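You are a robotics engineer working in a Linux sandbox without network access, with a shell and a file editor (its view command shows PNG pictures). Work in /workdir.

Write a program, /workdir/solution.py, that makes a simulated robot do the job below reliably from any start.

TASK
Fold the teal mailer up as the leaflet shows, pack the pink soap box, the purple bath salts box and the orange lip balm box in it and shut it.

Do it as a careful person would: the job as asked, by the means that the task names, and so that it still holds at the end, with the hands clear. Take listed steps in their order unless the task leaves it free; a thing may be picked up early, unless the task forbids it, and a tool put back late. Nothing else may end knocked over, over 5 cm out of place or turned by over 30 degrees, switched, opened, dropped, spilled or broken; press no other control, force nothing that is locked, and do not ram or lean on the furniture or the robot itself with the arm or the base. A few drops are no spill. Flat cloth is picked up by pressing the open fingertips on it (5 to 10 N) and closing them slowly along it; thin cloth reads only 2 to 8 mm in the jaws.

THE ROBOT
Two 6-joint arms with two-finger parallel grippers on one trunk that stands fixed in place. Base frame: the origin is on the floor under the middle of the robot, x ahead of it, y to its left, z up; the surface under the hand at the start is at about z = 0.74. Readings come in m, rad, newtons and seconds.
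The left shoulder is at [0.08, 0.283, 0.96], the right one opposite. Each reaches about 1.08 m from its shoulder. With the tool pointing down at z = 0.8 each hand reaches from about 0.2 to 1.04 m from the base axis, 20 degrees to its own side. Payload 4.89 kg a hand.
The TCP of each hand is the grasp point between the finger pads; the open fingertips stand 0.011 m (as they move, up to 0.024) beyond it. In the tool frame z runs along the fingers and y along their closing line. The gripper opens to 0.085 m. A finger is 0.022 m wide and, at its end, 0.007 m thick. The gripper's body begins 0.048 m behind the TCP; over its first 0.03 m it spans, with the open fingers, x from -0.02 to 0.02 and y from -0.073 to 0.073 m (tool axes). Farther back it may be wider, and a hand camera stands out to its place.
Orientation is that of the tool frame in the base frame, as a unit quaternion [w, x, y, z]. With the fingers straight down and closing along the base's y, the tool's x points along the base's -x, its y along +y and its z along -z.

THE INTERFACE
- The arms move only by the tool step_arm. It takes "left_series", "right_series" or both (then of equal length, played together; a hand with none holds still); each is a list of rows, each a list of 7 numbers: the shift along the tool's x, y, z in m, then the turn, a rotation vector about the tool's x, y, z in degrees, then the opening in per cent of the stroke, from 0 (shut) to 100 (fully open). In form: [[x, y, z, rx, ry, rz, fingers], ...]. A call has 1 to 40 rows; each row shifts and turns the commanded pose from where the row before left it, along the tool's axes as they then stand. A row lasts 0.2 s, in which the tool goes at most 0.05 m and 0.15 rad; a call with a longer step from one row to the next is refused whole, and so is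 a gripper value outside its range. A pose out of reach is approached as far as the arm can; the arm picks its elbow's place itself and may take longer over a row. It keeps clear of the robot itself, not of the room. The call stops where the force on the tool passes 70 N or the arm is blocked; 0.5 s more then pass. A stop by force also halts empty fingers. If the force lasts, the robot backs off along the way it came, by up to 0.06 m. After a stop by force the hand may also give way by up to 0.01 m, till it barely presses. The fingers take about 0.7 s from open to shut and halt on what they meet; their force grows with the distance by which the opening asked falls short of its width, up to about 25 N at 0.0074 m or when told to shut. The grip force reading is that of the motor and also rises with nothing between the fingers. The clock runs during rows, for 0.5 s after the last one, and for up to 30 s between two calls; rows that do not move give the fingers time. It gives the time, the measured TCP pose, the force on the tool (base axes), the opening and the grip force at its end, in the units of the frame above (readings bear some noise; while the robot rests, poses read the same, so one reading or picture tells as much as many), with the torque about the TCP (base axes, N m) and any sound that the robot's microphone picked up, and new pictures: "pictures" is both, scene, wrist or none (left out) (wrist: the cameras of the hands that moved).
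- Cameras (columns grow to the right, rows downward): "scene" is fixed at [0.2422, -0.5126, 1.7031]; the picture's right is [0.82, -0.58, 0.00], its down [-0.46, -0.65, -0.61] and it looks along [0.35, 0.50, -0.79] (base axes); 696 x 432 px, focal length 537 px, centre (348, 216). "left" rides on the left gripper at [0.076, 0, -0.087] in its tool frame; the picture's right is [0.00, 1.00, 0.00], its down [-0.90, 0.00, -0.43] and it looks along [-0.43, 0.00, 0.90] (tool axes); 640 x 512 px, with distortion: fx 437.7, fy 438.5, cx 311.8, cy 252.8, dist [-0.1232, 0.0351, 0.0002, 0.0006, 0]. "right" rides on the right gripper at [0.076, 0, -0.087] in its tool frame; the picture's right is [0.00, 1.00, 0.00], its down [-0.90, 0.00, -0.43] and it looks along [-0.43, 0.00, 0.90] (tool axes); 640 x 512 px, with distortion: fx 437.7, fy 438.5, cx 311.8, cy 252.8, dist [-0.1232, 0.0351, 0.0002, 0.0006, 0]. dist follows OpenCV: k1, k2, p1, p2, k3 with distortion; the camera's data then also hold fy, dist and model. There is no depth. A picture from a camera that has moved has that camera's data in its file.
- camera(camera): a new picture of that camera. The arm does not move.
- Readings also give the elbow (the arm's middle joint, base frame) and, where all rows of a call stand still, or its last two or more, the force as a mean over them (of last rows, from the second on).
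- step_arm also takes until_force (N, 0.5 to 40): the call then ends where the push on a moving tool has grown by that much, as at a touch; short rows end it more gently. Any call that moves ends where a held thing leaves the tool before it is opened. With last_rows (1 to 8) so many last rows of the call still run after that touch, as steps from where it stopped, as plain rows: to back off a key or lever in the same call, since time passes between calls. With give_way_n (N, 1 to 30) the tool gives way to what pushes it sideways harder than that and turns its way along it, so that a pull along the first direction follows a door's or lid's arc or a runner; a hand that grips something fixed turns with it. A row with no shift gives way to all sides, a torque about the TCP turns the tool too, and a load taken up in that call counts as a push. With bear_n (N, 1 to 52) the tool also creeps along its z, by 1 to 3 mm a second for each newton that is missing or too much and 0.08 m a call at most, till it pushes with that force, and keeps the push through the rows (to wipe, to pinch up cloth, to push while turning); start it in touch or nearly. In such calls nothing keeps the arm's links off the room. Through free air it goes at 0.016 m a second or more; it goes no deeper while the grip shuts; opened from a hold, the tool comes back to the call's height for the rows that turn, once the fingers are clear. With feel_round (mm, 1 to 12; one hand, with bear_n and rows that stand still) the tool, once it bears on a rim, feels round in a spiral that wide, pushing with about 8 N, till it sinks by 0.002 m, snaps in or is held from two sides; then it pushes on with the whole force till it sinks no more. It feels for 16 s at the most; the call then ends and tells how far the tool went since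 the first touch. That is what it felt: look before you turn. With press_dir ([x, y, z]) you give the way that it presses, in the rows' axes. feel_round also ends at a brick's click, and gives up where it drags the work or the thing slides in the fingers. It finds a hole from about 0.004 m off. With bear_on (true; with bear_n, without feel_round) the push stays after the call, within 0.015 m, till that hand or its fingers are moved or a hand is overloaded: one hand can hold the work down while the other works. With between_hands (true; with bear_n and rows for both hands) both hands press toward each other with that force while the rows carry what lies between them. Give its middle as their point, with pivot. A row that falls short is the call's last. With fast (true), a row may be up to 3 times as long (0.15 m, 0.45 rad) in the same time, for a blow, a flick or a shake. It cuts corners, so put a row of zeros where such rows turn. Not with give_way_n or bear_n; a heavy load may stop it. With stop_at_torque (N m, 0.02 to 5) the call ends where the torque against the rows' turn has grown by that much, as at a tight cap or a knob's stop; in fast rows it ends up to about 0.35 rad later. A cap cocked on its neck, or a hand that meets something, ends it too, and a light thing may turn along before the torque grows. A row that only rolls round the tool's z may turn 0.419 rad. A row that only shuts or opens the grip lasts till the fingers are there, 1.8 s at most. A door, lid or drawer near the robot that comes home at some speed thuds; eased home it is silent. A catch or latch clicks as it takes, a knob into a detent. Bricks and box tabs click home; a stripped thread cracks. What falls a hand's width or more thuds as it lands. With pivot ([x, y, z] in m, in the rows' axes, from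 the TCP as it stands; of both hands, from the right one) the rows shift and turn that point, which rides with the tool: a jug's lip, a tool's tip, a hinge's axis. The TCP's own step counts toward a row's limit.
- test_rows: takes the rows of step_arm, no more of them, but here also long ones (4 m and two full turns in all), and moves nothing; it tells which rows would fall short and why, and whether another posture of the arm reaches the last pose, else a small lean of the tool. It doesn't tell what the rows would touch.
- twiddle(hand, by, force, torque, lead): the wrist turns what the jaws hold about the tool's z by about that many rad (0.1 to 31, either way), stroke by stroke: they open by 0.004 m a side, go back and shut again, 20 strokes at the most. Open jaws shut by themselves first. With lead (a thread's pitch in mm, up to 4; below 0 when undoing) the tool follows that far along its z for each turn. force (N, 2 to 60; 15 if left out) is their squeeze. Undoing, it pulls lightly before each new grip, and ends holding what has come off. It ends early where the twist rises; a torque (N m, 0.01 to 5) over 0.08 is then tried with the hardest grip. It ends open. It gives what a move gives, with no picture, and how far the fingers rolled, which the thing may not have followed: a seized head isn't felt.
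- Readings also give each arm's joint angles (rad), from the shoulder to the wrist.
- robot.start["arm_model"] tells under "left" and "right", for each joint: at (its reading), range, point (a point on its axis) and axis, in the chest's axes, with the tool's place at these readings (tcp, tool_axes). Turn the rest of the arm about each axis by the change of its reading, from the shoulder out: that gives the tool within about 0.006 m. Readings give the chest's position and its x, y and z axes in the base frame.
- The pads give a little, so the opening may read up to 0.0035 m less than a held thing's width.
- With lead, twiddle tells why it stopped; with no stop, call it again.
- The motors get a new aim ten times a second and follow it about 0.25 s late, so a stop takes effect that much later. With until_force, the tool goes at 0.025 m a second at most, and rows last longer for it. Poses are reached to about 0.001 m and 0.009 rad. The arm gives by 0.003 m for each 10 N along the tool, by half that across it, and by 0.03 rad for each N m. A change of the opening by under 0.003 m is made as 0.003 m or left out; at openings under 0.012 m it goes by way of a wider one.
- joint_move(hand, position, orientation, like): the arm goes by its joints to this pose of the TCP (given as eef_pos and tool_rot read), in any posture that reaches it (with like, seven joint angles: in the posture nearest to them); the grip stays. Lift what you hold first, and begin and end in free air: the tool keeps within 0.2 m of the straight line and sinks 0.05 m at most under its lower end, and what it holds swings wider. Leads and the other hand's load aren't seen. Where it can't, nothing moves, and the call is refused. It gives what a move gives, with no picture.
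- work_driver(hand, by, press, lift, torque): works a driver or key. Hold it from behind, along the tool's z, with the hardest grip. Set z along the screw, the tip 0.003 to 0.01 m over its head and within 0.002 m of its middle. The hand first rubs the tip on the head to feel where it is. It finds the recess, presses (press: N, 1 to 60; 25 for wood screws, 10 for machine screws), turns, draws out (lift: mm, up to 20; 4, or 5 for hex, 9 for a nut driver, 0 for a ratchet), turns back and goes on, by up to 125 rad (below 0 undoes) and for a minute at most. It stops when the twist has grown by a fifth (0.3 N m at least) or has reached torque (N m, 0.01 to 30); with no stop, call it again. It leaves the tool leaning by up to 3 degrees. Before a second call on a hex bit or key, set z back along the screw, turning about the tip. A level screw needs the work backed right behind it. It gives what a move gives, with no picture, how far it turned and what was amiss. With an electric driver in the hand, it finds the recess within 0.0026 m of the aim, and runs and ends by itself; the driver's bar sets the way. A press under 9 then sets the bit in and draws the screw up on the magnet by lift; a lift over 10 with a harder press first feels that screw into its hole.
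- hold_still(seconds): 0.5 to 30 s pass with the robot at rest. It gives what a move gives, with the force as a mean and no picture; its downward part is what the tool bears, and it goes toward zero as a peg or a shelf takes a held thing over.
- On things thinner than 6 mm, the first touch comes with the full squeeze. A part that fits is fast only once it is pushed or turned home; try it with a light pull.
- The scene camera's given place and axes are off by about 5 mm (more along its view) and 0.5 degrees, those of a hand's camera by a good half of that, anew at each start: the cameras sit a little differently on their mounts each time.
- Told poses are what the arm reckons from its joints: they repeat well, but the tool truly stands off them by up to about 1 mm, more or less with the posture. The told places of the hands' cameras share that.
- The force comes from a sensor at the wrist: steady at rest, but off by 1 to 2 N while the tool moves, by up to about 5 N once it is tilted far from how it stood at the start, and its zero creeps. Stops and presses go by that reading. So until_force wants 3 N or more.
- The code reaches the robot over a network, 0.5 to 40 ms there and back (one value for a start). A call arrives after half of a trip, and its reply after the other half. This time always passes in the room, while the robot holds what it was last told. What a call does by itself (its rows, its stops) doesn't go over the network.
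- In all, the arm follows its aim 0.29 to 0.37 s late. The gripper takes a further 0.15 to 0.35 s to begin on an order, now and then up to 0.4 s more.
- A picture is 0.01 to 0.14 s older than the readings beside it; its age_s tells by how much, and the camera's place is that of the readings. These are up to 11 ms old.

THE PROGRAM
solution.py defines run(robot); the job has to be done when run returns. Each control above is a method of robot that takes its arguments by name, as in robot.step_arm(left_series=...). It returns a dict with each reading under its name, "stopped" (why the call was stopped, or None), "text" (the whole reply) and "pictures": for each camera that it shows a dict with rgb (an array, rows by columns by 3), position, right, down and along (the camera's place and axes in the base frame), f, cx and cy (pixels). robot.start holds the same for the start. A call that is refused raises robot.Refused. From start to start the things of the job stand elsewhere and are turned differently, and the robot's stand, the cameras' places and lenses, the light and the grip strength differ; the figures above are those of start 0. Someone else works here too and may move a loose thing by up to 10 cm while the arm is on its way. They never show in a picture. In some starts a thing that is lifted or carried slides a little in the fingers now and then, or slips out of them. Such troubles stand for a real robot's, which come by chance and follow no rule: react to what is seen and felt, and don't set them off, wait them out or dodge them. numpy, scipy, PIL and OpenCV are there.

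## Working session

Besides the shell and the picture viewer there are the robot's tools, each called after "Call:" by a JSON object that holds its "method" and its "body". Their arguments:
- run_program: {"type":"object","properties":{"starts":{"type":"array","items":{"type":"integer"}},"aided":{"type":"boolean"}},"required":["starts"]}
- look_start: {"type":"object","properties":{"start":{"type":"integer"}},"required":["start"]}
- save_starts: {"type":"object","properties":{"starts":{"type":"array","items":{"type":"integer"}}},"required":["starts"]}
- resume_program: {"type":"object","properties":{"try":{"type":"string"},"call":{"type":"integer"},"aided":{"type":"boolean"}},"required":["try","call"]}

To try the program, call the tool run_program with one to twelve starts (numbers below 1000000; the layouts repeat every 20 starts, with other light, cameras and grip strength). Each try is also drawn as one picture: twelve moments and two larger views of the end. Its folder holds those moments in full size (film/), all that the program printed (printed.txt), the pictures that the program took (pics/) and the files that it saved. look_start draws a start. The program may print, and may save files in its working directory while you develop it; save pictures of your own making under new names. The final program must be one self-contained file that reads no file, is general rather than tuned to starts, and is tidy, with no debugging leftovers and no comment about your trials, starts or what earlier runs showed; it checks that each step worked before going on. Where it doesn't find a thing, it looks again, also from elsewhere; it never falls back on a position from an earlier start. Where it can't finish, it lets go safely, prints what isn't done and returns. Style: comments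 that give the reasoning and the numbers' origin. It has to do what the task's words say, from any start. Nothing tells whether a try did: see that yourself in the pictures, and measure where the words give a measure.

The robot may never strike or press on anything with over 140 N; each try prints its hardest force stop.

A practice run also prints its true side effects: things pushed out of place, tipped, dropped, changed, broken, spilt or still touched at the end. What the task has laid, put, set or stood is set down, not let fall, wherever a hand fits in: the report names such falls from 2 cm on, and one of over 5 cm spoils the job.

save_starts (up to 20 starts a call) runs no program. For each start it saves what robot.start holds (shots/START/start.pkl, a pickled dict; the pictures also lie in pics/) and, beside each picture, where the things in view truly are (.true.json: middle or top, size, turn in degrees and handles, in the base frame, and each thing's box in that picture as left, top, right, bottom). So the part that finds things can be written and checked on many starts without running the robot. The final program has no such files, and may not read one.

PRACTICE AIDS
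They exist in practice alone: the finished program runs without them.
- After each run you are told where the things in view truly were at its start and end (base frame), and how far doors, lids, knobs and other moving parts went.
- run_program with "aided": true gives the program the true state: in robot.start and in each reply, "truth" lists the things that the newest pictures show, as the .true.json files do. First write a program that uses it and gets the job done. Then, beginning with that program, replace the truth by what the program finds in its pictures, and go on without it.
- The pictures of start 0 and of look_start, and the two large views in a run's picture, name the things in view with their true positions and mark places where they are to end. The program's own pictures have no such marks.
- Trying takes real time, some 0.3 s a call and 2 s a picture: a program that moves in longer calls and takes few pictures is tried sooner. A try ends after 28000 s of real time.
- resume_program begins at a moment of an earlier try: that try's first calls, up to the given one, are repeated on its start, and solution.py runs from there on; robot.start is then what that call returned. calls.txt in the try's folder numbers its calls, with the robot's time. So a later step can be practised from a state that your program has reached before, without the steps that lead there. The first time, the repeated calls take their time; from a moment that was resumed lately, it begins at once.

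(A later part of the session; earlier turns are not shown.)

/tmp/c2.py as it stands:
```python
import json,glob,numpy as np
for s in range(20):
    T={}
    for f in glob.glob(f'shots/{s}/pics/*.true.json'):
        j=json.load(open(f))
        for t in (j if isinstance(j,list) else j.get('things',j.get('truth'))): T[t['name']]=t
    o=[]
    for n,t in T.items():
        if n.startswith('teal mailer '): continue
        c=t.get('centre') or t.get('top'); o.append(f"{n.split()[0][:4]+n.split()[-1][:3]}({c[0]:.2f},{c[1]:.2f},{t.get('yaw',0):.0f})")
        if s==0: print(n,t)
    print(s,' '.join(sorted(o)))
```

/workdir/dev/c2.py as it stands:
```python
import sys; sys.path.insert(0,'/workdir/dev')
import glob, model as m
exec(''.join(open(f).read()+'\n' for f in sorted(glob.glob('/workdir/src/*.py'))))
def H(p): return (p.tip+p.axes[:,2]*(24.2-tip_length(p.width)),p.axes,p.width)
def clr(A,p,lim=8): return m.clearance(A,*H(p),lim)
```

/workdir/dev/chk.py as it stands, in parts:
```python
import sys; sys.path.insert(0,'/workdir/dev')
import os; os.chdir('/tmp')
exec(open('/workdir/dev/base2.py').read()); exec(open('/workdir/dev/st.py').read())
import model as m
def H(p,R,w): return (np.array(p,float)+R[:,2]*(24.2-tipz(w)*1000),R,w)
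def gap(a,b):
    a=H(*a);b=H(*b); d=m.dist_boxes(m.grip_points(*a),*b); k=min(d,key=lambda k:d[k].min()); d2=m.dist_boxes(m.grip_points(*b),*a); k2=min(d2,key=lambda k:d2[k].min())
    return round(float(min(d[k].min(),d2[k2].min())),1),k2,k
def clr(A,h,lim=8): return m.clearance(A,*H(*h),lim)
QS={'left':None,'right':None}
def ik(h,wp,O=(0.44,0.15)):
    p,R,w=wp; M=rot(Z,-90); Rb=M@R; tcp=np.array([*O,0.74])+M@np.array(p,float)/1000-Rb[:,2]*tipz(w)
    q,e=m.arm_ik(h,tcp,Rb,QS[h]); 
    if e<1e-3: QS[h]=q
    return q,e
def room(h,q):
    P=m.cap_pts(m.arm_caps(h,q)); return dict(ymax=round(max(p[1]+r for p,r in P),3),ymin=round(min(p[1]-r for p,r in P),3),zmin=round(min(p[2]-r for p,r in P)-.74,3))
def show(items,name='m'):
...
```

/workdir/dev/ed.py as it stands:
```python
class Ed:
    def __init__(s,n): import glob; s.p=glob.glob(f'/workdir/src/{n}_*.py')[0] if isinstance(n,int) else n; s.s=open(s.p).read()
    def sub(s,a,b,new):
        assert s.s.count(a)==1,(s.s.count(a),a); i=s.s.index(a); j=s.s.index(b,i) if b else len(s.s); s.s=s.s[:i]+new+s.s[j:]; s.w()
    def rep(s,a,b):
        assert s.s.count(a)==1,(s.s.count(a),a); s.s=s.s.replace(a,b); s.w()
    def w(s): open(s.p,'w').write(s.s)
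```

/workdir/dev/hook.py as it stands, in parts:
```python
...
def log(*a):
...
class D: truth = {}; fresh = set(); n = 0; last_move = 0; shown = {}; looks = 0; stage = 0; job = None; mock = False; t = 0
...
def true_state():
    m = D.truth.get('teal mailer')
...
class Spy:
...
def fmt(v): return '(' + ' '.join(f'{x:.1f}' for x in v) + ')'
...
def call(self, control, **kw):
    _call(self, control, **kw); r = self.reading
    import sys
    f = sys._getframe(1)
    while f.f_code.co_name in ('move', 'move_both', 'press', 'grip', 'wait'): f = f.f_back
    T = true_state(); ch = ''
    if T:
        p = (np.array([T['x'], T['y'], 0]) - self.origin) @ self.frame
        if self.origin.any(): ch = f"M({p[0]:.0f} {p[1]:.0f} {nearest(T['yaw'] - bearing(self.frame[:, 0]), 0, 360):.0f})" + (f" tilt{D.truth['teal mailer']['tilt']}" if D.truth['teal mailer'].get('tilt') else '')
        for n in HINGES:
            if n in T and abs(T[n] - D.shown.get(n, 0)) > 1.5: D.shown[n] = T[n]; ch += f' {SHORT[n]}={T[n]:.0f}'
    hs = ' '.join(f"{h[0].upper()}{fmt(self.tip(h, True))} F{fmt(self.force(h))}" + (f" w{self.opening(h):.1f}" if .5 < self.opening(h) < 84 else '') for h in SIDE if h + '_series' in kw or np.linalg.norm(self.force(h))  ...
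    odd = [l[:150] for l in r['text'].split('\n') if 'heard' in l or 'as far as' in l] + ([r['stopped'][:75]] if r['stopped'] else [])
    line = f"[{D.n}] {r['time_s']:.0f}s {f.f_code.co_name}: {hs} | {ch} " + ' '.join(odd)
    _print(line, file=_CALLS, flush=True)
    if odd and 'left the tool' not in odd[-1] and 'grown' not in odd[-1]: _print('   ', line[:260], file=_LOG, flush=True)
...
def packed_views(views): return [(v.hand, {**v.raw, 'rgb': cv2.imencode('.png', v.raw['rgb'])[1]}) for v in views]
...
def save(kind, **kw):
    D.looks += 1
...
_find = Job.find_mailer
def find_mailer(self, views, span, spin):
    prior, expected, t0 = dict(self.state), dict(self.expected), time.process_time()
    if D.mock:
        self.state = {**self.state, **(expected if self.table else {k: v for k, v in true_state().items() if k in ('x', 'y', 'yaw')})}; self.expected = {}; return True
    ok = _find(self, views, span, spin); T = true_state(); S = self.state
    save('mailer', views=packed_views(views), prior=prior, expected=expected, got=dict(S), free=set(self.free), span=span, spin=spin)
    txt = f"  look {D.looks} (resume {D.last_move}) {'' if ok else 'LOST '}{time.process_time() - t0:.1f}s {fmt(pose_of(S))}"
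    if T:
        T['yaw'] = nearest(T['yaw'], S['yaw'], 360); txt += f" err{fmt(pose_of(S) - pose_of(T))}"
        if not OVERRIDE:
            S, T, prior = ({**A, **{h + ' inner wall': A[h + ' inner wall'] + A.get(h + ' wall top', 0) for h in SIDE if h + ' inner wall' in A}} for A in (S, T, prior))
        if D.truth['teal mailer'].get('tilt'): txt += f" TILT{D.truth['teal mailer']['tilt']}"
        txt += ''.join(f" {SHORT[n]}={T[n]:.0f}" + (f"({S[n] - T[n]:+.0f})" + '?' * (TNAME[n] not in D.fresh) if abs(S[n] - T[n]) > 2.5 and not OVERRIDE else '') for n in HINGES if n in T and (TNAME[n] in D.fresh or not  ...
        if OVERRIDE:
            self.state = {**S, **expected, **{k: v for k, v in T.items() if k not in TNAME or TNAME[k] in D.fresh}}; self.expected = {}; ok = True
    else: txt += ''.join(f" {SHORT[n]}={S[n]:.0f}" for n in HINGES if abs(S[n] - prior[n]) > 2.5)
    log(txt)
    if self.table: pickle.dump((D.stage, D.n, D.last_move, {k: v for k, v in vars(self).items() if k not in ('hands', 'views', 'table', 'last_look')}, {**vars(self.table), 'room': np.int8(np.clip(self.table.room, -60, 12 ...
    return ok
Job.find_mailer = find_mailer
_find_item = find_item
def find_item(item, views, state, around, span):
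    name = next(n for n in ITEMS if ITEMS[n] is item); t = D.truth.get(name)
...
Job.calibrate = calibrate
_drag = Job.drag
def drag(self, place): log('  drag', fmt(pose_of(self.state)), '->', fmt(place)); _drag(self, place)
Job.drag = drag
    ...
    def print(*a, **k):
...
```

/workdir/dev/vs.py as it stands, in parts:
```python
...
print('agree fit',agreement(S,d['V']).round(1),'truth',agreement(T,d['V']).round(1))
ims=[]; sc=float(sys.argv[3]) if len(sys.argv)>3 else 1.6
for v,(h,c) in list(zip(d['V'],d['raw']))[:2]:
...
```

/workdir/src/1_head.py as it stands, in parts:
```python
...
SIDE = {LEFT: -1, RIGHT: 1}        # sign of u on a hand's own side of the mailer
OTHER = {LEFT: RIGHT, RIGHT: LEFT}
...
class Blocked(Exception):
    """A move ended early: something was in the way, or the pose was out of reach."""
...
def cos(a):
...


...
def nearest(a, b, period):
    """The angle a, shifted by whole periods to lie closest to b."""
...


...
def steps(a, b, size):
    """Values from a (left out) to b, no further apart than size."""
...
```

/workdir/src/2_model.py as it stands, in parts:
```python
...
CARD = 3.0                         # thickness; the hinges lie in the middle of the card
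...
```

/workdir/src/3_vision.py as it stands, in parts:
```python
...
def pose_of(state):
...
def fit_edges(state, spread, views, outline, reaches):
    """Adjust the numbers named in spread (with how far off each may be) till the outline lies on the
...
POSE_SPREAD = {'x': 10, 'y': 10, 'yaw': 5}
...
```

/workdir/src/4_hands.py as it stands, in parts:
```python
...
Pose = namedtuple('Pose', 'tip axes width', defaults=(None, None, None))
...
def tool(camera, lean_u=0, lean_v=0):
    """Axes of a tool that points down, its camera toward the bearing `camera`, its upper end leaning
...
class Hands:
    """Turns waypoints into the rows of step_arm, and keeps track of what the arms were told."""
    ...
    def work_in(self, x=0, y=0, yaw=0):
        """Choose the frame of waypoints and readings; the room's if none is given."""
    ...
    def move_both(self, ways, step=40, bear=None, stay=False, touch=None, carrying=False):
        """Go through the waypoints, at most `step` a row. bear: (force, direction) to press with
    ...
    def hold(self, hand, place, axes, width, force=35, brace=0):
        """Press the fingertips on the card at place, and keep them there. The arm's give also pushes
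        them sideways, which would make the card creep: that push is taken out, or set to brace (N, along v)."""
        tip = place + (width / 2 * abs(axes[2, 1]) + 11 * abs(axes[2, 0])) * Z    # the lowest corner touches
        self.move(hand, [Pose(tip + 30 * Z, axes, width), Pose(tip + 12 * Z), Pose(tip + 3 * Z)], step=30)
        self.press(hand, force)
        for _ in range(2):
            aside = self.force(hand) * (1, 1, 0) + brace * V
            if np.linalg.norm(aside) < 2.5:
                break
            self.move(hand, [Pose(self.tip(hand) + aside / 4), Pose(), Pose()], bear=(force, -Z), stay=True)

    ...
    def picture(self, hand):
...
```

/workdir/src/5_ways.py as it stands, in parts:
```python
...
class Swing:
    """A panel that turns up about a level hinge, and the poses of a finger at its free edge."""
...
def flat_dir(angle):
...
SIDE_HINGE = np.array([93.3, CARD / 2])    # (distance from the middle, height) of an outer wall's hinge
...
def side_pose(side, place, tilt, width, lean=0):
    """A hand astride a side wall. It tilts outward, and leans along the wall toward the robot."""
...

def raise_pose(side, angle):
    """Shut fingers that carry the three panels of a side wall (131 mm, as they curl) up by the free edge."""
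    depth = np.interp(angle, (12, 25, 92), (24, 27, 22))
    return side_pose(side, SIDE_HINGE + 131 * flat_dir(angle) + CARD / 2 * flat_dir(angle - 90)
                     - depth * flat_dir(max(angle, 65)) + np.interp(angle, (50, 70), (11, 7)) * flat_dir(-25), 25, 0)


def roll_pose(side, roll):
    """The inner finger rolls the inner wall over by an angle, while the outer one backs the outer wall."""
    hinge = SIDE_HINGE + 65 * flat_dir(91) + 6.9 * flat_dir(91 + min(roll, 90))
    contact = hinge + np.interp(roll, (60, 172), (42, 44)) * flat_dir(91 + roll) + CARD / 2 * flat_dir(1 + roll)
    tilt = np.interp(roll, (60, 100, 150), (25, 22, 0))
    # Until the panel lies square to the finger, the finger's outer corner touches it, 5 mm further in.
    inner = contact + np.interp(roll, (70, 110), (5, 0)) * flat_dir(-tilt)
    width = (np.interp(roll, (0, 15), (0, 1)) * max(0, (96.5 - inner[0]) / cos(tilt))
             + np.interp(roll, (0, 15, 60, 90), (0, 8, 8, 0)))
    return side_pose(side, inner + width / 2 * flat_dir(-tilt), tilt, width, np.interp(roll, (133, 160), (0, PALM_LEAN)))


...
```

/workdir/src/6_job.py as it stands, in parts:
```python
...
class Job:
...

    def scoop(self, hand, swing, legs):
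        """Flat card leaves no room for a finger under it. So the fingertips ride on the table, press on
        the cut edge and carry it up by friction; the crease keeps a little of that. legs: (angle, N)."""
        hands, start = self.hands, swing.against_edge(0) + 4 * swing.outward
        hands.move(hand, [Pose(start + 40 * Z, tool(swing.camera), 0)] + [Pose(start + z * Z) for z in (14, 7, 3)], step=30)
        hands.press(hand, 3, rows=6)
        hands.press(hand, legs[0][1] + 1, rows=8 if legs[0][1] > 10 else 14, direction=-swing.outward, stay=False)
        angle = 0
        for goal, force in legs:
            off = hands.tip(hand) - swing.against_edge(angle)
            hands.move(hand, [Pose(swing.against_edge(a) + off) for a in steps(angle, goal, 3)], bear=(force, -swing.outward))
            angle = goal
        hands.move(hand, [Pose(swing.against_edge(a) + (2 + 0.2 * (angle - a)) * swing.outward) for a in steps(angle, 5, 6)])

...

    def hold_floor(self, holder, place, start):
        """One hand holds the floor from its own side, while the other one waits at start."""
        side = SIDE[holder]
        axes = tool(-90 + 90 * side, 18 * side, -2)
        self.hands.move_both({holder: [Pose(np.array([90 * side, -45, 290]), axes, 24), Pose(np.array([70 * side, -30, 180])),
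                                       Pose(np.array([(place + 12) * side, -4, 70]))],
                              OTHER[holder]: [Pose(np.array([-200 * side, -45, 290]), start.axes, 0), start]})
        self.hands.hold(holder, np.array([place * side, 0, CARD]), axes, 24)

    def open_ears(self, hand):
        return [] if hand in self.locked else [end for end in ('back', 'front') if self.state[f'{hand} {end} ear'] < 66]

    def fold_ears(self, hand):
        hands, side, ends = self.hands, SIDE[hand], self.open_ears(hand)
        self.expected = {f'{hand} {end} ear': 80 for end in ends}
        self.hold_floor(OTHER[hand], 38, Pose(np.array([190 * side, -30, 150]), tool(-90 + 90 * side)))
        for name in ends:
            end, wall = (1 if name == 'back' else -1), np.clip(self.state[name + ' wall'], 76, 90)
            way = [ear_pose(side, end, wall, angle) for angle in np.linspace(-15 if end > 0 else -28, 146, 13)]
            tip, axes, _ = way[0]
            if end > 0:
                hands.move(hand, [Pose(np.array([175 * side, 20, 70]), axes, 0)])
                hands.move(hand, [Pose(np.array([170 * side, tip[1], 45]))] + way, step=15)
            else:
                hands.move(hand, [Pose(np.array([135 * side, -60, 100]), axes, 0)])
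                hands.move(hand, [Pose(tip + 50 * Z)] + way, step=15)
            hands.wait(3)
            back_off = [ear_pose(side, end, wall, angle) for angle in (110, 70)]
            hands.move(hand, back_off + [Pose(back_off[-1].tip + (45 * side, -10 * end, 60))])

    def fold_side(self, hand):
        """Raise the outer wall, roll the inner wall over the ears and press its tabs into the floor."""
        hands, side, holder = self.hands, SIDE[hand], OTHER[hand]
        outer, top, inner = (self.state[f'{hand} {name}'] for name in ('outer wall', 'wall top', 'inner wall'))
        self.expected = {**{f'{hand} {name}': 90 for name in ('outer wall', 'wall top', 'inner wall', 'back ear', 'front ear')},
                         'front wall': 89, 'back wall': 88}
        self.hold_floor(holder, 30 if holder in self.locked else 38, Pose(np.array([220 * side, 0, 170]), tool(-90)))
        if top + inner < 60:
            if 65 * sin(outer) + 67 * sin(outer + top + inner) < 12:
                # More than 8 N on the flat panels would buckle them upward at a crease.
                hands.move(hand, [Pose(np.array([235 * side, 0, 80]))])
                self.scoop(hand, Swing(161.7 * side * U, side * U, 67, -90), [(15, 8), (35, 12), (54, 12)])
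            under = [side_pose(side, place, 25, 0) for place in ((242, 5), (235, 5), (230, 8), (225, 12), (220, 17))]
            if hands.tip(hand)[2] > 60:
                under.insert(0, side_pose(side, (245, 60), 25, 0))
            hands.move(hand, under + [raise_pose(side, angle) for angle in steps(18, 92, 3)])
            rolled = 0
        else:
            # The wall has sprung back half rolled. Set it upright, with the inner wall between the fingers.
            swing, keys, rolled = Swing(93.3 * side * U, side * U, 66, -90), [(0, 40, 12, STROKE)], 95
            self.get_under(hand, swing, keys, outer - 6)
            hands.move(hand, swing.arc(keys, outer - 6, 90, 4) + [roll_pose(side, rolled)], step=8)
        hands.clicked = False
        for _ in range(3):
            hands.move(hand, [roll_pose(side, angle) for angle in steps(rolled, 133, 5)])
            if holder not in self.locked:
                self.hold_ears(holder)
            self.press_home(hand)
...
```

```bash
cd /workdir; cut -c1-170 runs/061_start4/log.txt | grep -v "^  item.*err\|held w"; echo; awk '/== shut the lid \[364\]/,/look 43/' runs/061_start6/moves.txt | cut -c1-190
```

```text
  look 1 (resume 7) 3.2s (493.5 249.9 131.7) err(-3.5 0.9 -0.3)
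table front 350 wall 630 places [[495.0, 110.0, -90.0], [495.0, 110.0, -90.0], [495.0, 80.0, -90.0]]
== bring the mailer into reach [9] 6s
  pick purple left span 46 cam 149 lean 0 at (651.0 23.7 148.7)
  look 6 (resume 21) 0.7s (495.8 249.6 131.7) err(-1.2 0.6 -0.3)
  pick pink left span 46 cam -170 lean 0 at (643.2 417.1 10.2)
  look 8 (resume 35) 0.7s (496.1 249.5 131.8) err(-0.9 0.5 -0.3)
  drag (496.1 249.5 131.8) -> (524.8 229.9 131.7)
  look 9 (resume 46) 0.7s (526.8 230.7 131.8) err(-1.2 -0.3 -0.1)
== bring the mailer into reach [48] 84s
  drag (526.8 230.7 131.8) -> (420.0 190.0 270.0)
  look 10 (resume 59) 0.7s (461.5 236.4 211.7) err(0.5 -0.6 -0.3)
== bring the mailer into reach [61] 123s
  drag (461.5 236.4 211.7) -> (495.0 110.0 270.0)
  look 11 (resume 71) 0.6s (507.1 125.9 244.3) err(-1.9 -4.1 0.3)
== bring the mailer into reach [73] 150s
  drag (507.1 125.9 244.3) -> (495.0 110.0 270.0)
  look 12 (resume 80) 0.7s (496.8 116.9 260.1) err(-1.2 -3.1 0.3)
== bring the mailer into reach [82] 169s
  drag (496.8 116.9 260.1) -> (495.0 110.0 270.0)
  look 13 (resume 90) 0.6s (498.6 109.6 267.0) err(-0.4 -2.4 -0.0)
== calibrate the cameras [92] 189s
  mounts (1.1 0.5 -8.2 -0.1 -0.0 -0.4 -0.4 -0.6 -6.7 -0.2 0.3 -0.2) True
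  look 14 (resume 102) 0.6s (497.2 111.4 267.0) err(-1.8 -0.6 -0.0)
== fold the front wall up [104] 206s
  look 15 (resume 121) 2.6s (497.1 110.7 267.1) err(-1.9 -1.3 0.1)
== fold the front wall up [123] 260s
  look 16 (resume 140) 2.5s (496.0 110.4 267.1) err(-3.0 -0.6 0.1) F=77
== fold the back wall up [142] 315s
  look 17 (resume 171) 4.8s (491.0 110.0 269.6) err(-1.0 -1.0 0.6) B=30 lid=5 flap=12(-6)?
== fold the back wall up [173] 392s
  look 18 (resume 186) 5.2s (488.6 108.9 269.8) err(-1.4 -1.1 0.8) B=39 flap=12(-15)
== fold the back wall up [188] 438s
  look 19 (resume 199) 3.5s (487.3 107.5 269.8) err(-1.7 -0.5 0.6) B=77 lid=9 flap=13
== bring the mailer into reach [201] 481s
  drag (487.3 107.5 269.8) -> (495.0 80.0 -90.0)
  look 20 (resume 209) 1.6s (496.2 83.3 270.5) err(-1.8 -0.7 0.5) B=73
== fold the right ears in [211] 504s
  look 21 (resume 228) 4.5s (496.4 84.5 270.4) err(-1.6 -0.5 0.4) F=71 B=70 RBe=81 RFe=82
== fold the left ears in [230] 554s
  look 22 (resume 247) 4.9s (498.2 81.3 269.1) err(-1.8 -0.7 0.9) F=68 lid=8(-3) flap=13(+3) LBe=76 LFe=83
== lock the right wall [249] 604s
    [289] 712s press_home: R(88.5 11.3 13.5) F(4.2 -0.0 29.3) w9.6 | M(-2 9 -0) Rt=80 Ri=100 heard: click, click
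  look 23 (resume 295) 9.0s (509.3 74.3 274.4) err(-1.7 -0.7 0.4) F=90 B=88 flap=13 LBe=73 LFe=80 Ro=90 Ri=179 RBe=90 RFe=90
== lock the left wall [297] 723s
  look 24 (resume 348) 7.7s (513.8 71.6 268.2) err(-1.2 -0.4 0.2) F=88 B=91 Lo=5 Li=27(-11)? LBe=76 LFe=83
== bring the mailer into reach [350] 849s
  drag (513.8 71.6 268.2) -> (495.0 80.0 -90.0)
  look 25 (resume 358) 2.8s (491.0 67.5 269.0) err(-2.0 -0.5 0.0) B=88 flap=52 Li=27
== lock the left wall [360] 876s
  look 26 (resume 406) 8.7s (554.0 72.0 253.2) err(-2.0 -0.0 1.2) lid=2 flap=61 Lo=7 LFe=83(+3)
== bring the mailer into reach [408] 985s
  drag (554.0 72.0 253.2) -> (495.0 80.0 -90.0)
  look 27 (resume 416) 3.2s (484.6 76.2 269.3) err(-1.4 -0.8 0.3) flap=54 Lo=7(-3)? LFe=83
== lock the left wall [418] 1015s
  look 28 (resume 458) 9.3s (512.8 152.4 268.5) err(-1.2 -0.6 0.5) Lo=48 Li=84(+4) LBe=84
== bring the mailer into reach [460] 1127s
  drag (512.8 152.4 268.5) -> (495.0 80.0 -90.0)
  look 29 (resume 468) 3.4s (488.3 87.1 274.4) err(-1.7 -0.9 0.4) Li=84(+3)
== lock the left wall [470] 1158s
    [472] 1168s hold: R(29.5 0.1 31.8) F(0.2 0.8 -0.6) w24.4 | M(-13 23 5) stopped in row 4 (right hand): the force on the tool passed its limit at 70
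  !! lock the left wall: stopped in row 4 (right hand): the force on the tool passed its limit at 70 N (the readings are from after the stop); the commanded pose is now t
  look 30 (resume 474) 9.1s (556.9 34.3 291.3) err(-0.1 -1.7 0.3) flap=60 Li=84(+4)
== bring the mailer into reach [476] 1172s
  drag (556.9 34.3 291.3) -> (495.0 80.0 -90.0)
  look 31 (resume 484) 3.0s (491.5 87.8 275.4) err(-1.5 -1.2 0.4) lid=3(+3) Li=84(+3)
== lock the left wall [486] 1204s
  look 32 (resume 524) 8.4s (524.0 174.4 275.7) err(-2.0 -0.6 0.7) Lo=50
== bring the mailer into reach [526] 1306s
  drag (524.0 174.4 275.7) -> (495.0 80.0 -90.0)
  look 33 (resume 534) 3.0s (483.9 86.5 277.1) err(-2.1 -0.5 0.1) Li=85(+3) LFe=86(+3)
== bring the mailer into reach [536] 1336s
  drag (483.9 86.5 277.1) -> (495.0 80.0 -90.0)
  look 34 (resume 544) 3.4s (500.0 94.0 275.4) err(-2.0 -1.0 0.4) lid=3(+3) Lo=46(-3)? Li=85(+3) LFe=86
  !! Stopped: could not lock the left wall. Not done: lock the left wall, pack the purple bath salts box, pack the orange lip balm box, pack the pink soap box, fold the r
end [546] 1362s

== shut the lid [364] 859s
[365] 868s shut_lid: L(-80.2 -19.2 298.4) F(1.0 0.5 0.9) w42.5 R(150.1 -37.6 128.7) F(-0.5 1.4 -2.0) w24.1 | M(2 -1 -0) 
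[366] 870s hold: R(98.4 -30.4 71.2) F(0.1 0.8 -1.9) w24.1 | M(2 -1 -0) 
[367] 872s hold: R(97.8 -29.3 64.9) F(0.2 -1.3 21.3) w25.2 | M(2 -1 -0) 
[368] 875s shut_lid: L(-10.0 43.5 167.4) F(0.9 -1.9 5.0) w34.9 R(97.5 -29.2 64.9) F(1.0 -1.2 20.4) w25.6 | M(2 -1 -0) flap=107 
[369] 881s shut_lid: L(-10.1 -26.5 90.4) F(0.0 -1.4 2.6) w38.5 R(97.5 -29.1 64.9) F(0.8 -1.8 20.4) w25.2 | M(2 -0 -0) lid=62 flap=117 
[370] 885s shut_lid: L(-11.1 -61.9 52.1) F(-2.1 -5.6 5.5) w73.4 R(97.6 -28.0 65.0) F(0.2 1.9 19.5) w24.8 | M(3 4 -1) lid=92 flap=7 
[371] 888s shut_lid: L(-11.1 -63.7 58.5) F(-2.3 -5.6 5.6) w73.4 R(97.6 -27.9 65.0) F(0.3 1.8 19.7) w24.8 | M(3 4 -1) 
[372] 891s shut_lid: L(-10.3 -61.5 86.8) F(1.1 0.3 2.2) w72.7 R(97.7 -27.8 64.9) F(0.1 1.9 19.5) w24.8 | M(3 4 -1) lid=71 flap=26 stopped in row 4 (left hand): the held thing left the tool; 
[373] 892s shut_lid: L(-10.0 -62.4 87.4) F(0.8 0.9 2.3) w72.0 R(97.6 -27.8 64.9) F(0.3 1.9 19.9) w24.8 | M(3 4 -1) 
[374] 893s shut_lid: R(99.4 -30.3 86.4) F(-0.5 0.9 -2.1) w24.1 | M(3 5 -1) 
[375] 897s shut_lid:  | M(3 5 -1) 
[376] 899s withdraw: L(-10.3 -63.0 145.5) F(1.5 -0.2 0.5) w69.5 R(98.7 -29.5 143.7) F(-0.7 0.9 -2.3) w24.1 | M(3 5 -1) lid=56 stopped in row 4 (left hand): the held thing left the tool; the 
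[377] 900s withdraw: L(-10.2 -62.7 264.8) F(1.0 0.4 0.3) w69.5 R(98.8 -29.6 263.8) F(-0.8 1.1 -2.0) w24.1 | M(3 5 -1) 
[378] 902s pictures: L(565.2 160.2 323.3) F(0.7 -0.9 -0.1) R(566.8 15.0 314.7) F(0.7 0.6 -2.0) |  
  look 43 (resume 378) 6.9s (624.0 85.1 -83.9) err(1.0 1.1 0.1) B=89 lid=56 flap=26(+4)
```

```bash
cd /workdir; awk '/== lock the left wall \[297\]/,/look 25/' runs/061_start4/moves.txt | cut -c1-200 | awk 'NR<24 || NR>50'; echo;  awk '/== lock the left wall \[214\]/,/look 17/' runs/061_start6/moves.txt | cut -c1-200 | sed -n 6,20p
```

```text
== lock the left wall [297] 723s
[298] 737s hold_floor: L(-220.9 1.8 171.2) F(1.3 0.0 -0.3) R(38.8 -2.6 70.5) F(-0.1 0.6 -0.4) w24.0 | M(-0 5 1) tilt1 
[299] 738s hold: R(29.3 -0.3 11.3) F(-0.1 1.7 4.0) w24.0 | M(1 5 2) F=86 
[300] 740s hold: R(28.9 1.2 5.8) F(2.8 -0.0 31.4) w25.6 | M(1 5 2) lid=5 
[301] 741s hold: R(28.9 1.1 5.7) F(-0.6 -2.9 34.5) w25.6 | M(1 5 2) 
[302] 742s hold: R(28.9 1.0 5.7) F(-0.1 0.2 33.9) w25.6 | M(1 5 2) 
[303] 744s fold_side: L(-235.0 0.5 80.3) F(1.4 -0.5 0.5) R(28.9 1.0 5.7) F(-0.4 -0.1 34.2) w25.6 | M(1 5 2) 
[304] 746s scoop: L(-237.6 1.2 3.2) F(0.5 -0.0 -0.1) R(28.9 1.1 5.8) F(-0.2 -0.4 33.6) w25.6 | M(1 5 2) 
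[305] 748s scoop: L(-237.4 1.7 -0.6) F(0.8 -0.6 4.4) R(28.9 1.1 5.8) F(-0.4 0.2 34.1) w25.6 | M(1 5 2) 
[306] 752s scoop: L(-232.9 2.1 -0.5) F(-8.1 -2.1 5.1) R(29.0 1.0 5.8) F(0.0 0.3 33.8) w25.6 | M(1 5 2) 
[307] 754s scoop: L(-230.7 2.1 15.5) F(-6.9 1.3 0.9) R(29.0 1.0 5.8) F(0.2 -0.7 34.6) w25.6 | M(1 5 2) Lt=7 Li=7 
[308] 756s scoop: L(-221.5 2.4 36.6) F(-5.6 2.0 1.7) R(29.0 1.0 5.8) F(0.1 -0.1 33.9) w25.6 | M(1 5 2) Lt=15 Li=19 
[309] 758s scoop: L(-207.4 2.2 52.2) F(-3.1 1.5 2.4) R(29.0 1.0 5.8) F(-0.1 -0.2 33.5) w26.0 | M(1 5 2) Li=38 
[310] 760s scoop: L(-244.1 0.3 6.2) F(0.6 0.2 -0.3) R(29.0 1.0 5.8) F(0.2 0.1 34.1) w26.0 | M(1 5 2) Lt=1 Li=14 
[311] 768s fold_side: L(-95.9 -1.0 107.0) F(0.9 -0.5 -0.4) R(30.5 0.7 5.7) F(4.5 -1.1 34.6) w26.0 | M(3 4 2) B=86 lid=6 LBe=74 
[312] 774s fold_side: L(-74.9 1.2 32.4) F(1.2 -0.2 0.0) w43.9 R(30.5 0.8 5.7) F(4.3 -1.1 34.5) w26.0 | M(3 4 2) Lo=6 LBe=81 LFe=83 
[313] 778s press_home: L(-90.1 10.0 26.0) F(0.3 -0.8 -1.3) w5.6 R(30.4 0.8 5.6) F(4.3 -0.7 34.8) w26.0 | M(3 4 2) LBe=86 LFe=85 
[314] 779s press_home: R(33.3 -1.9 22.4) F(0.2 1.2 -1.5) w24.0 | M(6 4 2) LBe=82 LFe=83 Rt=93 stopped in row 3 (right hand): the held thing left the tool; the commanded 
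[315] 781s press_home: R(150.7 -39.3 178.6) F(-0.1 0.9 -1.0) w24.0 | M(8 6 4) Li=25 LFe=80 
[316] 782s press_home: L(-90.0 11.5 23.6) F(-0.1 -0.7 -1.5) w13.7 | M(8 6 4) LBe=76 
[317] 783s press_home: L(-90.1 11.6 23.6) F(-0.2 -0.3 -1.5) w4.8 | M(8 4 3) LBe=80 
[318] 785s press_home: L(-90.3 12.0 7.7) F(-2.8 -1.9 33.5) w5.3 | M(7 0 -0) F=89 B=88 Lo=0 Lt=2 
[319] 787s press_home: L(-90.2 12.0 7.6) F(-3.8 -2.2 49.2) w5.6 | M(7 0 -0) 
[347] 847s withdraw: L(-88.7 -3.6 265.2) F(1.4 -0.3 0.0) w28.8 R(149.7 -40.0 265.4) F(0.6 0.7 -1.3) w24.0 | M(3 5 -7) 
[348] 849s pictures: L(457.3 145.7 316.1) F(0.0 -0.5 0.2) R(457.0 1.7 316.7) F(0.5 -0.6 -0.8) |  
  look 24 (resume 348) 7.7s (513.8 71.6 268.2) err(-1.2 -0.4 0.2) F=88 B=91 Lo=5 Li=27(-11)? LBe=76 LFe=83
== bring the mailer into reach [350] 849s
  drag (513.8 71.6 268.2) -> (495.0 80.0 -90.0)
[351] 859s step_aside: R(420.9 -309.9 297.0) F(-0.1 -0.6 -0.2) |  
[352] 863s drag: L(514.2 71.3 98.4) F(-1.4 -0.6 5.6) w70.8 |  lid=18 flap=40 
[353] 865s drag: L(512.4 71.4 7.2) F(-0.3 -0.7 0.3) w70.8 |  lid=6 
[354] 867s drag: L(512.5 71.1 3.4) F(-3.5 -0.4 18.5) w73.2 |  B=89 
[355] 868s drag: L(494.2 79.3 3.3) F(5.4 -2.8 18.2) w72.7 |  
[356] 871s withdraw: L(493.5 79.3 5.0) F(0.3 -0.4 -0.8) |  
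[357] 874s withdraw: L(487.6 79.6 263.0) F(-0.2 -0.4 -0.5) |  flap=52 
[358] 876s pictures: L(441.1 153.6 328.1) F(-0.1 -1.1 -0.8) R(441.0 7.6 318.0) F(0.3 -0.9 -0.8) |  
  look 25 (resume 358) 2.8s (491.0 67.5 269.0) err(-2.0 -0.5 0.0) B=88 flap=52 Li=27

[219] 539s hold: R(30.5 3.1 6.1) F(0.8 -1.4 13.9) w24.5 | M(5 4 4) 
[220] 541s fold_side: L(-235.3 0.8 80.5) F(1.6 0.9 -0.4) R(30.2 3.4 5.6) F(2.6 -6.9 33.8) w25.2 | M(5 4 4) 
[221] 543s scoop: L(-237.9 1.2 3.8) F(0.8 -0.2 0.3) R(30.2 3.5 5.6) F(2.3 -6.7 33.8) w25.2 | M(5 4 4) 
[222] 545s scoop: L(-237.8 1.6 0.1) F(0.5 1.3 3.9) R(30.2 3.5 5.6) F(2.8 -6.0 33.8) w25.2 | M(5 4 4) 
[223] 549s scoop: L(-232.4 2.0 -0.0) F(-8.6 -0.2 4.2) R(30.3 3.6 5.6) F(2.3 -5.9 33.5) w25.2 | M(5 4 4) 
[224] 550s scoop: L(-230.2 2.3 15.8) F(-6.3 2.4 0.7) R(30.3 3.6 5.6) F(2.7 -6.2 33.8) w25.2 | M(5 4 4) Lt=7 Li=7 
[225] 552s scoop: L(-220.9 2.5 37.1) F(-7.5 1.4 3.7) R(30.3 3.6 5.6) F(2.8 -5.8 33.5) w25.2 | M(5 4 4) Lt=14 Li=18 
[226] 554s scoop: L(-207.7 1.6 52.8) F(-4.0 2.6 4.2) R(30.3 3.6 5.6) F(2.2 -5.9 33.6) w25.2 | M(6 4 4) Li=36 
[227] 557s scoop: L(-244.3 1.0 6.5) F(1.0 -0.1 1.4) R(30.3 3.7 5.6) F(2.1 -5.4 33.2) w25.2 | M(5 4 4) Lt=-1 Li=12 
[228] 564s fold_side: L(-96.4 -0.4 107.9) F(0.1 -0.8 2.6) R(30.7 4.1 5.5) F(2.1 -3.4 32.9) w25.6 | M(6 5 3) B=87 Lo=58 Lt=13 Li=55 
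[229] 570s fold_side: L(-72.7 0.7 33.4) F(2.5 1.8 2.3) w44.3 R(30.6 4.1 5.4) F(1.9 -3.2 33.3) w25.6 | M(6 5 3) Lo=87 Lt=11 Li=124 LBe=89 LFe=89 
[230] 575s press_home: L(-86.1 9.3 24.6) F(12.0 2.1 0.6) w10.1 R(29.6 4.8 5.6) F(-2.1 -1.1 34.8) w25.6 | M(5 6 3) Lo=90 Lt=58 Li=121 
[231] 576s press_home: R(30.5 3.8 13.6) F(-0.5 -0.4 -1.4) w23.8 | M(1 5 2) stopped in row 3 (right hand): the held thing left the tool; the commanded 
[232] 578s press_home: R(149.4 -39.5 179.9) F(-0.6 0.9 -1.1) w23.8 | M(2 4 1) 
[233] 580s press_home: L(-89.3 11.7 23.5) F(1.0 1.4 0.1) w14.0 | M(-1 3 0) F=87 Lt=54 Li=120 
```

```bash
cd /workdir; sed -n 1,75p dev/model.py | cut -c1-210 | grep -n "def \|GRIP\|parts" | head -30; grep -n "def clearance" -A14 dev/model.py | cut -c1-200; grep -n "def gap" -A8 dev/chk.py | cut -c1-200
```

```text
4:def rot(ax,deg): ax=np.asarray(ax,float); return Rot.from_rotvec(ax/np.linalg.norm(ax)*np.radians(deg)).as_matrix()
5:def rect(a,b,c,d): return [(a,c),(b,c),(b,d),(a,d)]
18:def panel_frames(A):
33:def tipz(w): return 11+np.sqrt(57.3**2-(w/2-5.4)**2)-43.7
34:def grip_boxes(w):
37:    def seg(name,a,b,hx,r):
56:def dist_boxes(P,p,R,w):
62:def grip_points(p,R,w):
65:def clearance(A,p,R,w,lim=8):
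75:def hands_gap(a,b):
65:def clearance(A,p,R,w,lim=8):
66-    T=panel_frames(A); res=[]
67-    names=list(PAN); P=np.vstack([PTS[n]@T[n][0].T+T[n][1] for n in names]); idx=np.cumsum([0]+[len(PTS[n]) for n in names])
68-    for part,d in dist_boxes(P,p,R,w).items():
69-        for i,n in enumerate(names):
70-            m=d[idx[i]:idx[i+1]].min()-1.5
71-            if m<lim: res.append((round(float(m),1),part,n))
72-    z=grip_points(p,R,w)[:,2].min()
73-    if z<lim: res.append((round(float(z),1),'any','table'))
74-    return sorted(res)
75-def hands_gap(a,b):
76-    return min(d.min() for d in dist_boxes(grip_points(*a),*b).values())
77-def render(A,hands,view=(-35,25),size=420,scale=1.0,centre=(0,20,80)):
78-    C=rot([1,0,0],view[1]-90)@rot([0,0,1],view[0]); im=np.full((size,size,3),235,'u1'); zb=np.full((size,size),-1e9)
79-    def face(P,col):
6:def gap(a,b):
7-    a=H(*a);b=H(*b); d=m.dist_boxes(m.grip_points(*a),*b); k=min(d,key=lambda k:d[k].min()); d2=m.dist_boxes(m.grip_points(*b),*a); k2=min(d2,key=lambda k:d2[k].min())
8-    return round(float(min(d[k].min(),d2[k2].min())),1),k2,k
9-def clr(A,h,lim=8): return m.clearance(A,*H(*h),lim)
10-QS={'left':None,'right':None}
11-def ik(h,wp,O=(0.44,0.15)):
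12-    p,R,w=wp; M=rot(Z,-90); Rb=M@R; tcp=np.array([*O,0.74])+M@np.array(p,float)/1000-Rb[:,2]*tipz(w)
13-    q,e=m.arm_ik(h,tcp,Rb,QS[h]); 
14-    if e<1e-3: QS[h]=q
```

```bash
cd /workdir; sed -n 33,55p dev/model.py | cut -c1-200; cat > /tmp/h.py <<'EOF'
exec(open('/workdir/dev/c2.py').read())
A=dict(F=90,B=90,lid=3,tuck=14,Ro=90,Rt=90,Ri=90,RFe=90,RBe=90,LFe=80,LBe=78)
def show(p,lim=6):
    r={}
    for d,part,n in clr(A,p,lim): r.setdefault(n,(d,part))
    return r
for w in (0,12,24):
  for roll,lu,lv,u,v in ((0,18,-2,30,0),(0,18,-7,30,0),(0,18,-10,30,5),(0,18,-14,30,12),(20,18,-7,25,0),(-20,18,-7,25,0)):
    ax=tool(roll,lu,lv); tip=np.array([u,v,3+w/2*abs(ax[2,1])+11*abs(ax[2,0])])
    print(w,(roll,lu,lv,u,v),{k:v for k,v in show(Pose(tip,ax,w)).items() if k not in('base','table')})
EOF
python3 /tmp/h.py
```

```text
def tipz(w): return 11+np.sqrt(57.3**2-(w/2-5.4)**2)-43.7
def grip_boxes(w):
    """(name, centre, axes, half) in the tool frame with origin at the closed tip (24.2 mm past the TCP)."""
    B=[]; t=tipz(w)-24.2; I=np.eye(3)
    def seg(name,a,b,hx,r):
        a=np.array([0,*a]);b=np.array([0,*b]);d=(b-a)/np.linalg.norm(b-a)
        B.append((name,(a+b)/2,np.column_stack([[1,0,0],np.cross(d,[1,0,0]),d]),np.array([hx,r,np.linalg.norm(b-a)/2+r*0.6])))
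    for s,nm in((1,'+'),(-1,'-')):
        y=w/2
        B.append(('pad'+nm,np.array([0,s*(y+3),t-18.7]),I,np.array([11,3,18.7])))
        B.append(('fol'+nm,np.array([0,s*(y+9),t-26]),I,np.array([7,4,20])))
        seg('fol2'+nm,(s*(y+8),t-43),(s*(y+26),t-50),9,6.5)
        ang=np.arcsin((y-5.4)/57.3); k=(np.radians(40.3)-ang)
        ky,kz=30.6+31.5*np.cos(k)+4.1*np.sin(k),-108+31.5*np.sin(k)-4.1*np.cos(k)
        seg('coup'+nm,(s*(y+26),t-50),(s*ky,kz),14,6.5)
        seg('drv'+nm,(s*30.6,-108),(s*ky,kz),8,7)
        seg('link'+nm,(s*(y+7.5),t-44),(s*12.7,-101.5),19.5,6)
    B.append(('palm',np.array([0,0,-95]),I,np.array([15,32,25])))
    for a in (0,30,60): B.append(('body',np.array([0,0,-200]),rot([0,0,1],a),np.array([38,10.2,82]))); B.append(('body',np.array([0,0,-200]),rot([0,0,1],a+90),np.array([38,10.2,82])))
    B.append(('conn',np.array([-42,0,-122]),I,np.array([13,17,21])))
    B.append(('cam',np.array([83,0,-121]),rot([0,1,0],-25),np.array([13,17,13])))
    B.append(('camarm',np.array([55,0,-134]),rot([0,1,0],-25),np.array([22,6,4])))
    return B
0 (0, 18, -2, 30, 0) {'lid': (-4.7, 'coup-'), 'F': (2.4, 'coup+')}
0 (0, 18, -7, 30, 0) {'F': (-4.0, 'coup+'), 'lid': (1.0, 'coup-')}
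0 (0, 18, -10, 30, 5) {'F': (-4.9, 'coup+'), 'lid': (0.5, 'coup-')}
0 (0, 18, -14, 30, 12) {'F': (-6.4, 'coup+'), 'lid': (0.0, 'coup-')}
0 (20, 18, -7, 25, 0) {'F': (-4.2, 'coup+'), 'lid': (1.6, 'coup-'), 'Ri': (5.0, 'coup+'), 'Rt': (5.0, 'coup+')}
0 (-20, 18, -7, 25, 0) {'F': (-2.1, 'coup+'), 'lid': (1.3, 'coup-')}
12 (0, 18, -2, 30, 0) {'lid': (-6.3, 'drv-'), 'F': (1.0, 'coup+')}
12 (0, 18, -7, 30, 0) {'F': (-5.2, 'coup+'), 'lid': (-0.8, 'coup-')}
12 (0, 18, -10, 30, 5) {'F': (-5.5, 'coup+'), 'lid': (-1.0, 'coup-')}
12 (0, 18, -14, 30, 12) {'F': (-6.0, 'coup+'), 'lid': (-1.3, 'coup-')}
12 (20, 18, -7, 25, 0) {'F': (-5.2, 'coup+'), 'lid': (0.3, 'coup-'), 'Ri': (5.3, 'coup+'), 'Rt': (5.3, 'coup+')}
12 (-20, 18, -7, 25, 0) {'F': (-3.3, 'coup+'), 'lid': (-0.9, 'coup-'), 'Rw': (5.2, 'coup-')}
24 (0, 18, -2, 30, 0) {'lid': (-7.9, 'coup-'), 'F': (-1.5, 'coup+'), 'B': (4.0, 'coup-')}
24 (0, 18, -7, 30, 0) {'F': (-7.3, 'coup+'), 'lid': (-1.7, 'coup-')}
24 (0, 18, -10, 30, 5) {'F': (-7.1, 'coup+'), 'lid': (-1.8, 'coup-')}
24 (0, 18, -14, 30, 12) {'F': (-7.0, 'coup+'), 'lid': (-2.0, 'coup-')}
24 (20, 18, -7, 25, 0) {'F': (-6.7, 'coup+'), 'lid': (-0.7, 'coup-'), 'Ri': (5.6, 'coup+'), 'Rt': (5.6, 'coup+')}
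24 (-20, 18, -7, 25, 0) {'F': (-5.2, 'coup+'), 'lid': (-1.1, 'coup-'), 'Rw': (3.4, 'coup-')}
```

```bash
cd /workdir; for r in 060_start3 061_start10 061_start6 061_start4; do echo $r; grep -A3 "scoop: [LR](-\?24[0-9]" runs/$r/moves.txt | grep "fold_side\|scoop" | cut -c1-200 | sed 's/ [LR](-\?[23][0-9]\.[0-9] [^)]*) F([^)]*) w2[0-9.]*//' | head -12; done; grep "item" runs/061_start6/log.txt | cut -c1-100
```

```text
060_start3
[231] 499s scoop: L(-244.5 -0.3 5.0) F(0.2 0.2 -0.4) | M(3 3 3) Lt=5 Li=10 
[232] 506s fold_side: L(-97.6 -1.3 108.8) F(-0.1 1.4 1.7) | M(6 2 2) B=88 Lo=59 Lt=27 Li=36 
[233] 512s fold_side: L(-73.5 0.1 32.5) F(1.0 -1.2 2.4) w44.0 | M(6 2 2) Lo=88 Lt=89 Li=48 LBe=89 LFe=89 
061_start10
[316] 758s scoop: L(-245.3 -0.3 5.7) F(-0.3 0.4 1.3) | M(2 4 2) Lt=4 Li=10 
[317] 766s fold_side: L(-97.2 1.2 106.5) F(-1.3 -0.6 0.8) | M(3 5 2) B=86 Lo=57 Lt=27 Li=42 
[318] 772s fold_side: L(-74.1 1.1 33.3) F(0.7 0.1 1.8) w44.4 | M(3 5 2) Lo=86 Li=109 LBe=89 LFe=89 
061_start6
[227] 557s scoop: L(-244.3 1.0 6.5) F(1.0 -0.1 1.4) | M(5 4 4) Lt=-1 Li=12 
[228] 564s fold_side: L(-96.4 -0.4 107.9) F(0.1 -0.8 2.6) | M(6 5 3) B=87 Lo=58 Lt=13 Li=55 
[229] 570s fold_side: L(-72.7 0.7 33.4) F(2.5 1.8 2.3) w44.3 | M(6 5 3) Lo=87 Lt=11 Li=124 LBe=89 LFe=89 
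061_start4
[310] 760s scoop: L(-244.1 0.3 6.2) F(0.6 0.2 -0.3) | M(1 5 2) Lt=1 Li=14 
[311] 768s fold_side: L(-95.9 -1.0 107.0) F(0.9 -0.5 -0.4) | M(3 4 2) B=86 lid=6 LBe=74 
[312] 774s fold_side: L(-74.9 1.2 32.4) F(1.2 -0.2 0.0) w43.9 | M(3 4 2) Lo=6 LBe=81 LFe=83 
  item 2 purple span 600: (853.0 -7.6 53.5) err(-1.0 1.4 0.5)
  item 3 orange span 600: (824.7 -172.3 140.8) err(-3.3 1.7 -0.2)
  item 4 pink span 600: (943.9 460.8 51.1) err(3.9 0.8 0.1)
  item 5 purple span 130: (856.6 -8.0 52.7) err(2.6 1.0 -0.3)
  item 19 purple span 130: (824.5 -67.4 28.5) err(8.5 -12.4 0.5)
  item 22 purple span 130: (816.6 -52.7 28.0) err(-0.4 2.3 0.0)
  item 24 purple span 90: (619.6 36.6 5.3) err(0.6 0.6 0.3)
  item 26 orange span 130: (828.8 -171.6 140.8) err(0.8 2.4 -0.2)
  item 28 orange span 90: (611.0 145.5 6.6) err(1.0 1.5 -0.4)
  item 30 pink span 130: (941.6 460.5 50.8) err(1.6 0.5 -0.2)
  item 31 pink span 130: (942.1 460.4 50.9) err(2.1 0.4 -0.1)
  item 34 pink span 130: (914.8 438.1 50.3) err(1.8 0.1 -0.7)
  item 37 pink span 130: (772.2 397.1 32.2) err(4.2 2.1 0.2)
  item 39 pink span 90: (613.8 97.6 8.5) err(1.8 -1.4 0.5)
```

```bash
cd /workdir
cat > /tmp/e.py <<'EOF'
exec(open('/workdir/dev/ed.py').read())
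e=Ed(5)
e.sub("def raise_pose(","def roll_pose(",'''CURL = 70                          # an inner wall bent this far does not slip under a fingertip that lifts the outer wall by it


def raise_pose(side, outer, roll):
    """The back of the inner finger pushes the inner wall about 40 mm from its crease. Meanwhile the hand opens."""
    slope = outer + roll
    push = flat_dir(slope + 90)
    face = (SIDE_HINGE + 65 * flat_dir(outer) + 6.9 * flat_dir(outer + roll / 2) - CARD / 2 * push
            + np.interp(slope, (35, 60, 112, 160), (44, 30, 30, 37)) * flat_dir(slope))
    # The finger is 5 mm thick at its end, and 13 mm from 6 mm up.
    thickness = max((across * flat_dir(155) + up * flat_dir(65)) @ push for across, up in ((0, 0), (5, 0), (13, 6), (13, 30)))
    width = np.interp(outer, (15, 85), (0, 56))
    return side_pose(side, face - thickness * push + width / 2 * flat_dir(-25), 25, width)


''')
e.rep("""    width = (np.interp(roll, (0, 15), (0, 1)) * max(0, (96.5 - inner[0]) / cos(tilt))
             + np.interp(roll, (0, 15, 60, 90), (0, 8, 8, 0)))
""","""    width = (96.5 - inner[0]) / cos(tilt) + np.interp(roll, (60, 90), (8, 0))
""")
e=Ed(6)
e.sub("        self.hold_floor(holder, 30 if holder","        else:\n            # The wall has sprung",'''        self.hold_floor(holder, Pose(np.array([220 * side, 0, 170]), tool(-90)))
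        if top + inner < CURL:
            rolled = top + inner
            if outer + rolled < 26:
                # More than 8 N on the flat panels would buckle them upward at a crease.
                hands.move(hand, [Pose(np.array([235 * side, 0, 80]))])
                if outer + rolled < 9:
                    self.scoop(hand, Swing(161.7 * side * U, side * U, 67, -90), [(15, 8), (35, 12), (54, 12), (78, 6)], 20)
                    outer, rolled = 0, 35
            way = [raise_pose(side, outer, angle) for angle in np.linspace(max(rolled, 35 - outer), CURL, 9)]
            way += [raise_pose(side, angle, CURL) for angle in steps(outer, 91, 3.5)]
            outside = way[0]._replace(tip=way[0].tip + 26 * side * U)
            hands.move(hand, [outside._replace(tip=outside.tip + 35 * Z), outside])
            hands.move(hand, way, step=8)
            rolled = CURL
''')
e.sub("    def hold_floor(self","    def open_ears(",'''    def hold_floor(self, holder, start):
        """One hand holds the floor from its own side, while the other one waits at start. Once a side is
        locked, the front and back walls stand upright, and only the shut fingers fit between them."""
        side, (place, width) = SIDE[holder], (30, 0) if holder in self.locked else (38, 24)
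        axes = tool(-90 + 90 * side, 18 * side, -3)
        self.hands.move_both({holder: [Pose(np.array([90 * side, -45, 290]), axes, width), Pose(np.array([70 * side, -30, 180])),
                                       Pose(np.array([(place + 14) * side, -16, 70]))],
                              OTHER[holder]: [Pose(np.array([-200 * side, -45, 290]), start.axes, 0), start]})
        self.hands.hold(holder, np.array([place * side, 0, CARD]), axes, width)
        self.look_again(OTHER[holder])

''')
e.rep("self.hold_floor(OTHER[hand], 38, Pose","self.hold_floor(OTHER[hand], Pose")
e.rep("def scoop(self, hand, swing, legs):","def scoop(self, hand, swing, legs, rest=5):")
e.rep("for a in steps(angle, 5, 6)])","for a in steps(angle, rest, 6)])")
e.rep("""    def find_mailer(self""","""    def look_again(self, hand):
        \"\"\"Taking hold may shift the mailer: fit its pose to a picture from where the other hand waits.\"\"\"
        views = [self.hands.picture(hand)]
        self.state = fit_edges(self.state, POSE_SPREAD, views, mailer_outline, (14, 10, 6, 3, 2))
        self.hands.work_in(*pose_of(self.state))

    def find_mailer(self""")
e=Ed(4)
e.rep("""        self.move(hand, [Pose(tip + 30 * Z, axes, width), Pose(tip + 12 * Z), Pose(tip + 3 * Z)], step=30)
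""","""        self.move(hand, [Pose(tip + 32 * Z - 8 * V * (width == 0), axes, width)])
        if self.move(hand, [Pose(tip + 4 * Z)], step=5, touch=15):
            raise Blocked('the holding hand met something above its place')
""")
e=Ed('/workdir/dev/hook.py')
e.rep("_find_item = find_item\n","""_again = Job.look_again
def look_again(self, hand):
    if D.mock: return
    D.fresh = set(); a = pose_of(self.state); prior = dict(self.state); got = []; _p = self.hands.picture
    self.hands.picture = lambda h: got.append(_p(h)) or got[-1]
    try: _again(self, hand)
    finally:
        del self.hands.picture
        T = true_state(); b = pose_of(self.state); save('again', views=packed_views(got), prior=prior, got=dict(self.state))
        if T: T['yaw'] = nearest(T['yaw'], b[2], 360)
        log(f'  again {D.looks} moved{fmt(b - a)}' + (f' err{fmt(b - pose_of(T))}' if T else ''))
Job.look_again = look_again
_find_item = find_item
""")
e.rep("if len(sys.argv)" if 0 else "_drag = Job.drag\n","""SPLIT = {}
_move = Hands.move
def move(self, hand, way, **o):
    import sys
    n = SPLIT.get(sys._getframe(1).f_code.co_name)
    if not n or o.get('bear') or o.get('touch'): return _move(self, hand, way, **o)
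    for i in range(0, len(way), n): _move(self, hand, way[i:i + n], **o)
Hands.move = move
_drag = Job.drag
""")
e.rep("('move', 'move_both', 'press', 'grip', 'wait')","('move', 'move_both', 'press', 'grip', 'wait')")
EOF
python3 /tmp/e.py; cat > /tmp/h.py <<'EOF'
exec(open('/workdir/dev/c2.py').read())
np.set_printoptions(precision=1,suppress=True)
for o,r in ((0,35),(0,50),(0,70),(20,70),(45,70),(70,70),(91,70)):
    p=raise_pose(1,o,r); A=dict(F=72,B=70,lid=8,tuck=14,Ro=o,Rt=r/2,Ri=r/2,RFe=82,RBe=80)
    print(o,r,p.tip,round(p.width),clr(A,p,4)[:3])
for r in (70,75,90): p=roll_pose(1,r); print(r,p.tip,round(p.width))
EOF
python3 /tmp/h.py; echo "SPLIT['fold_side']=5" > /tmp/x.py; dev/mk resume=061_start4:23 stop=pack extra=/tmp/x.py
```

```text
0 35 [216.8   0.    6.1] 0 [(-0.2, 'fol+', 'Ri'), (3.5, 'any', 'table')]
0 50 [204.2   0.   17.7] 0 [(-0.7, 'fol+', 'Ri'), (3.8, 'fol2+', 'Ri')]
0 70 [187.3   0.   28.9] 0 [(0.2, 'fol+', 'Ri')]
20 70 [170.9   0.   58.5] 4 [(0.1, 'fol+', 'Ri')]
45 70 [143.2   0.   79. ] 24 [(-0.1, 'pad+', 'Ri'), (0.3, 'fol+', 'Ri')]
70 70 [109.4   0.   84. ] 44 [(-0.3, 'pad+', 'Ri')]
91 70 [79.   0.  73.7] 56 [(0.1, 'pad+', 'Ri')]
70 [76.1  0.  70.4] 55
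75 [74.5  0.  66.7] 56
90 [70.8  0.  55.4] 56
resume 061_start4 call 295
```

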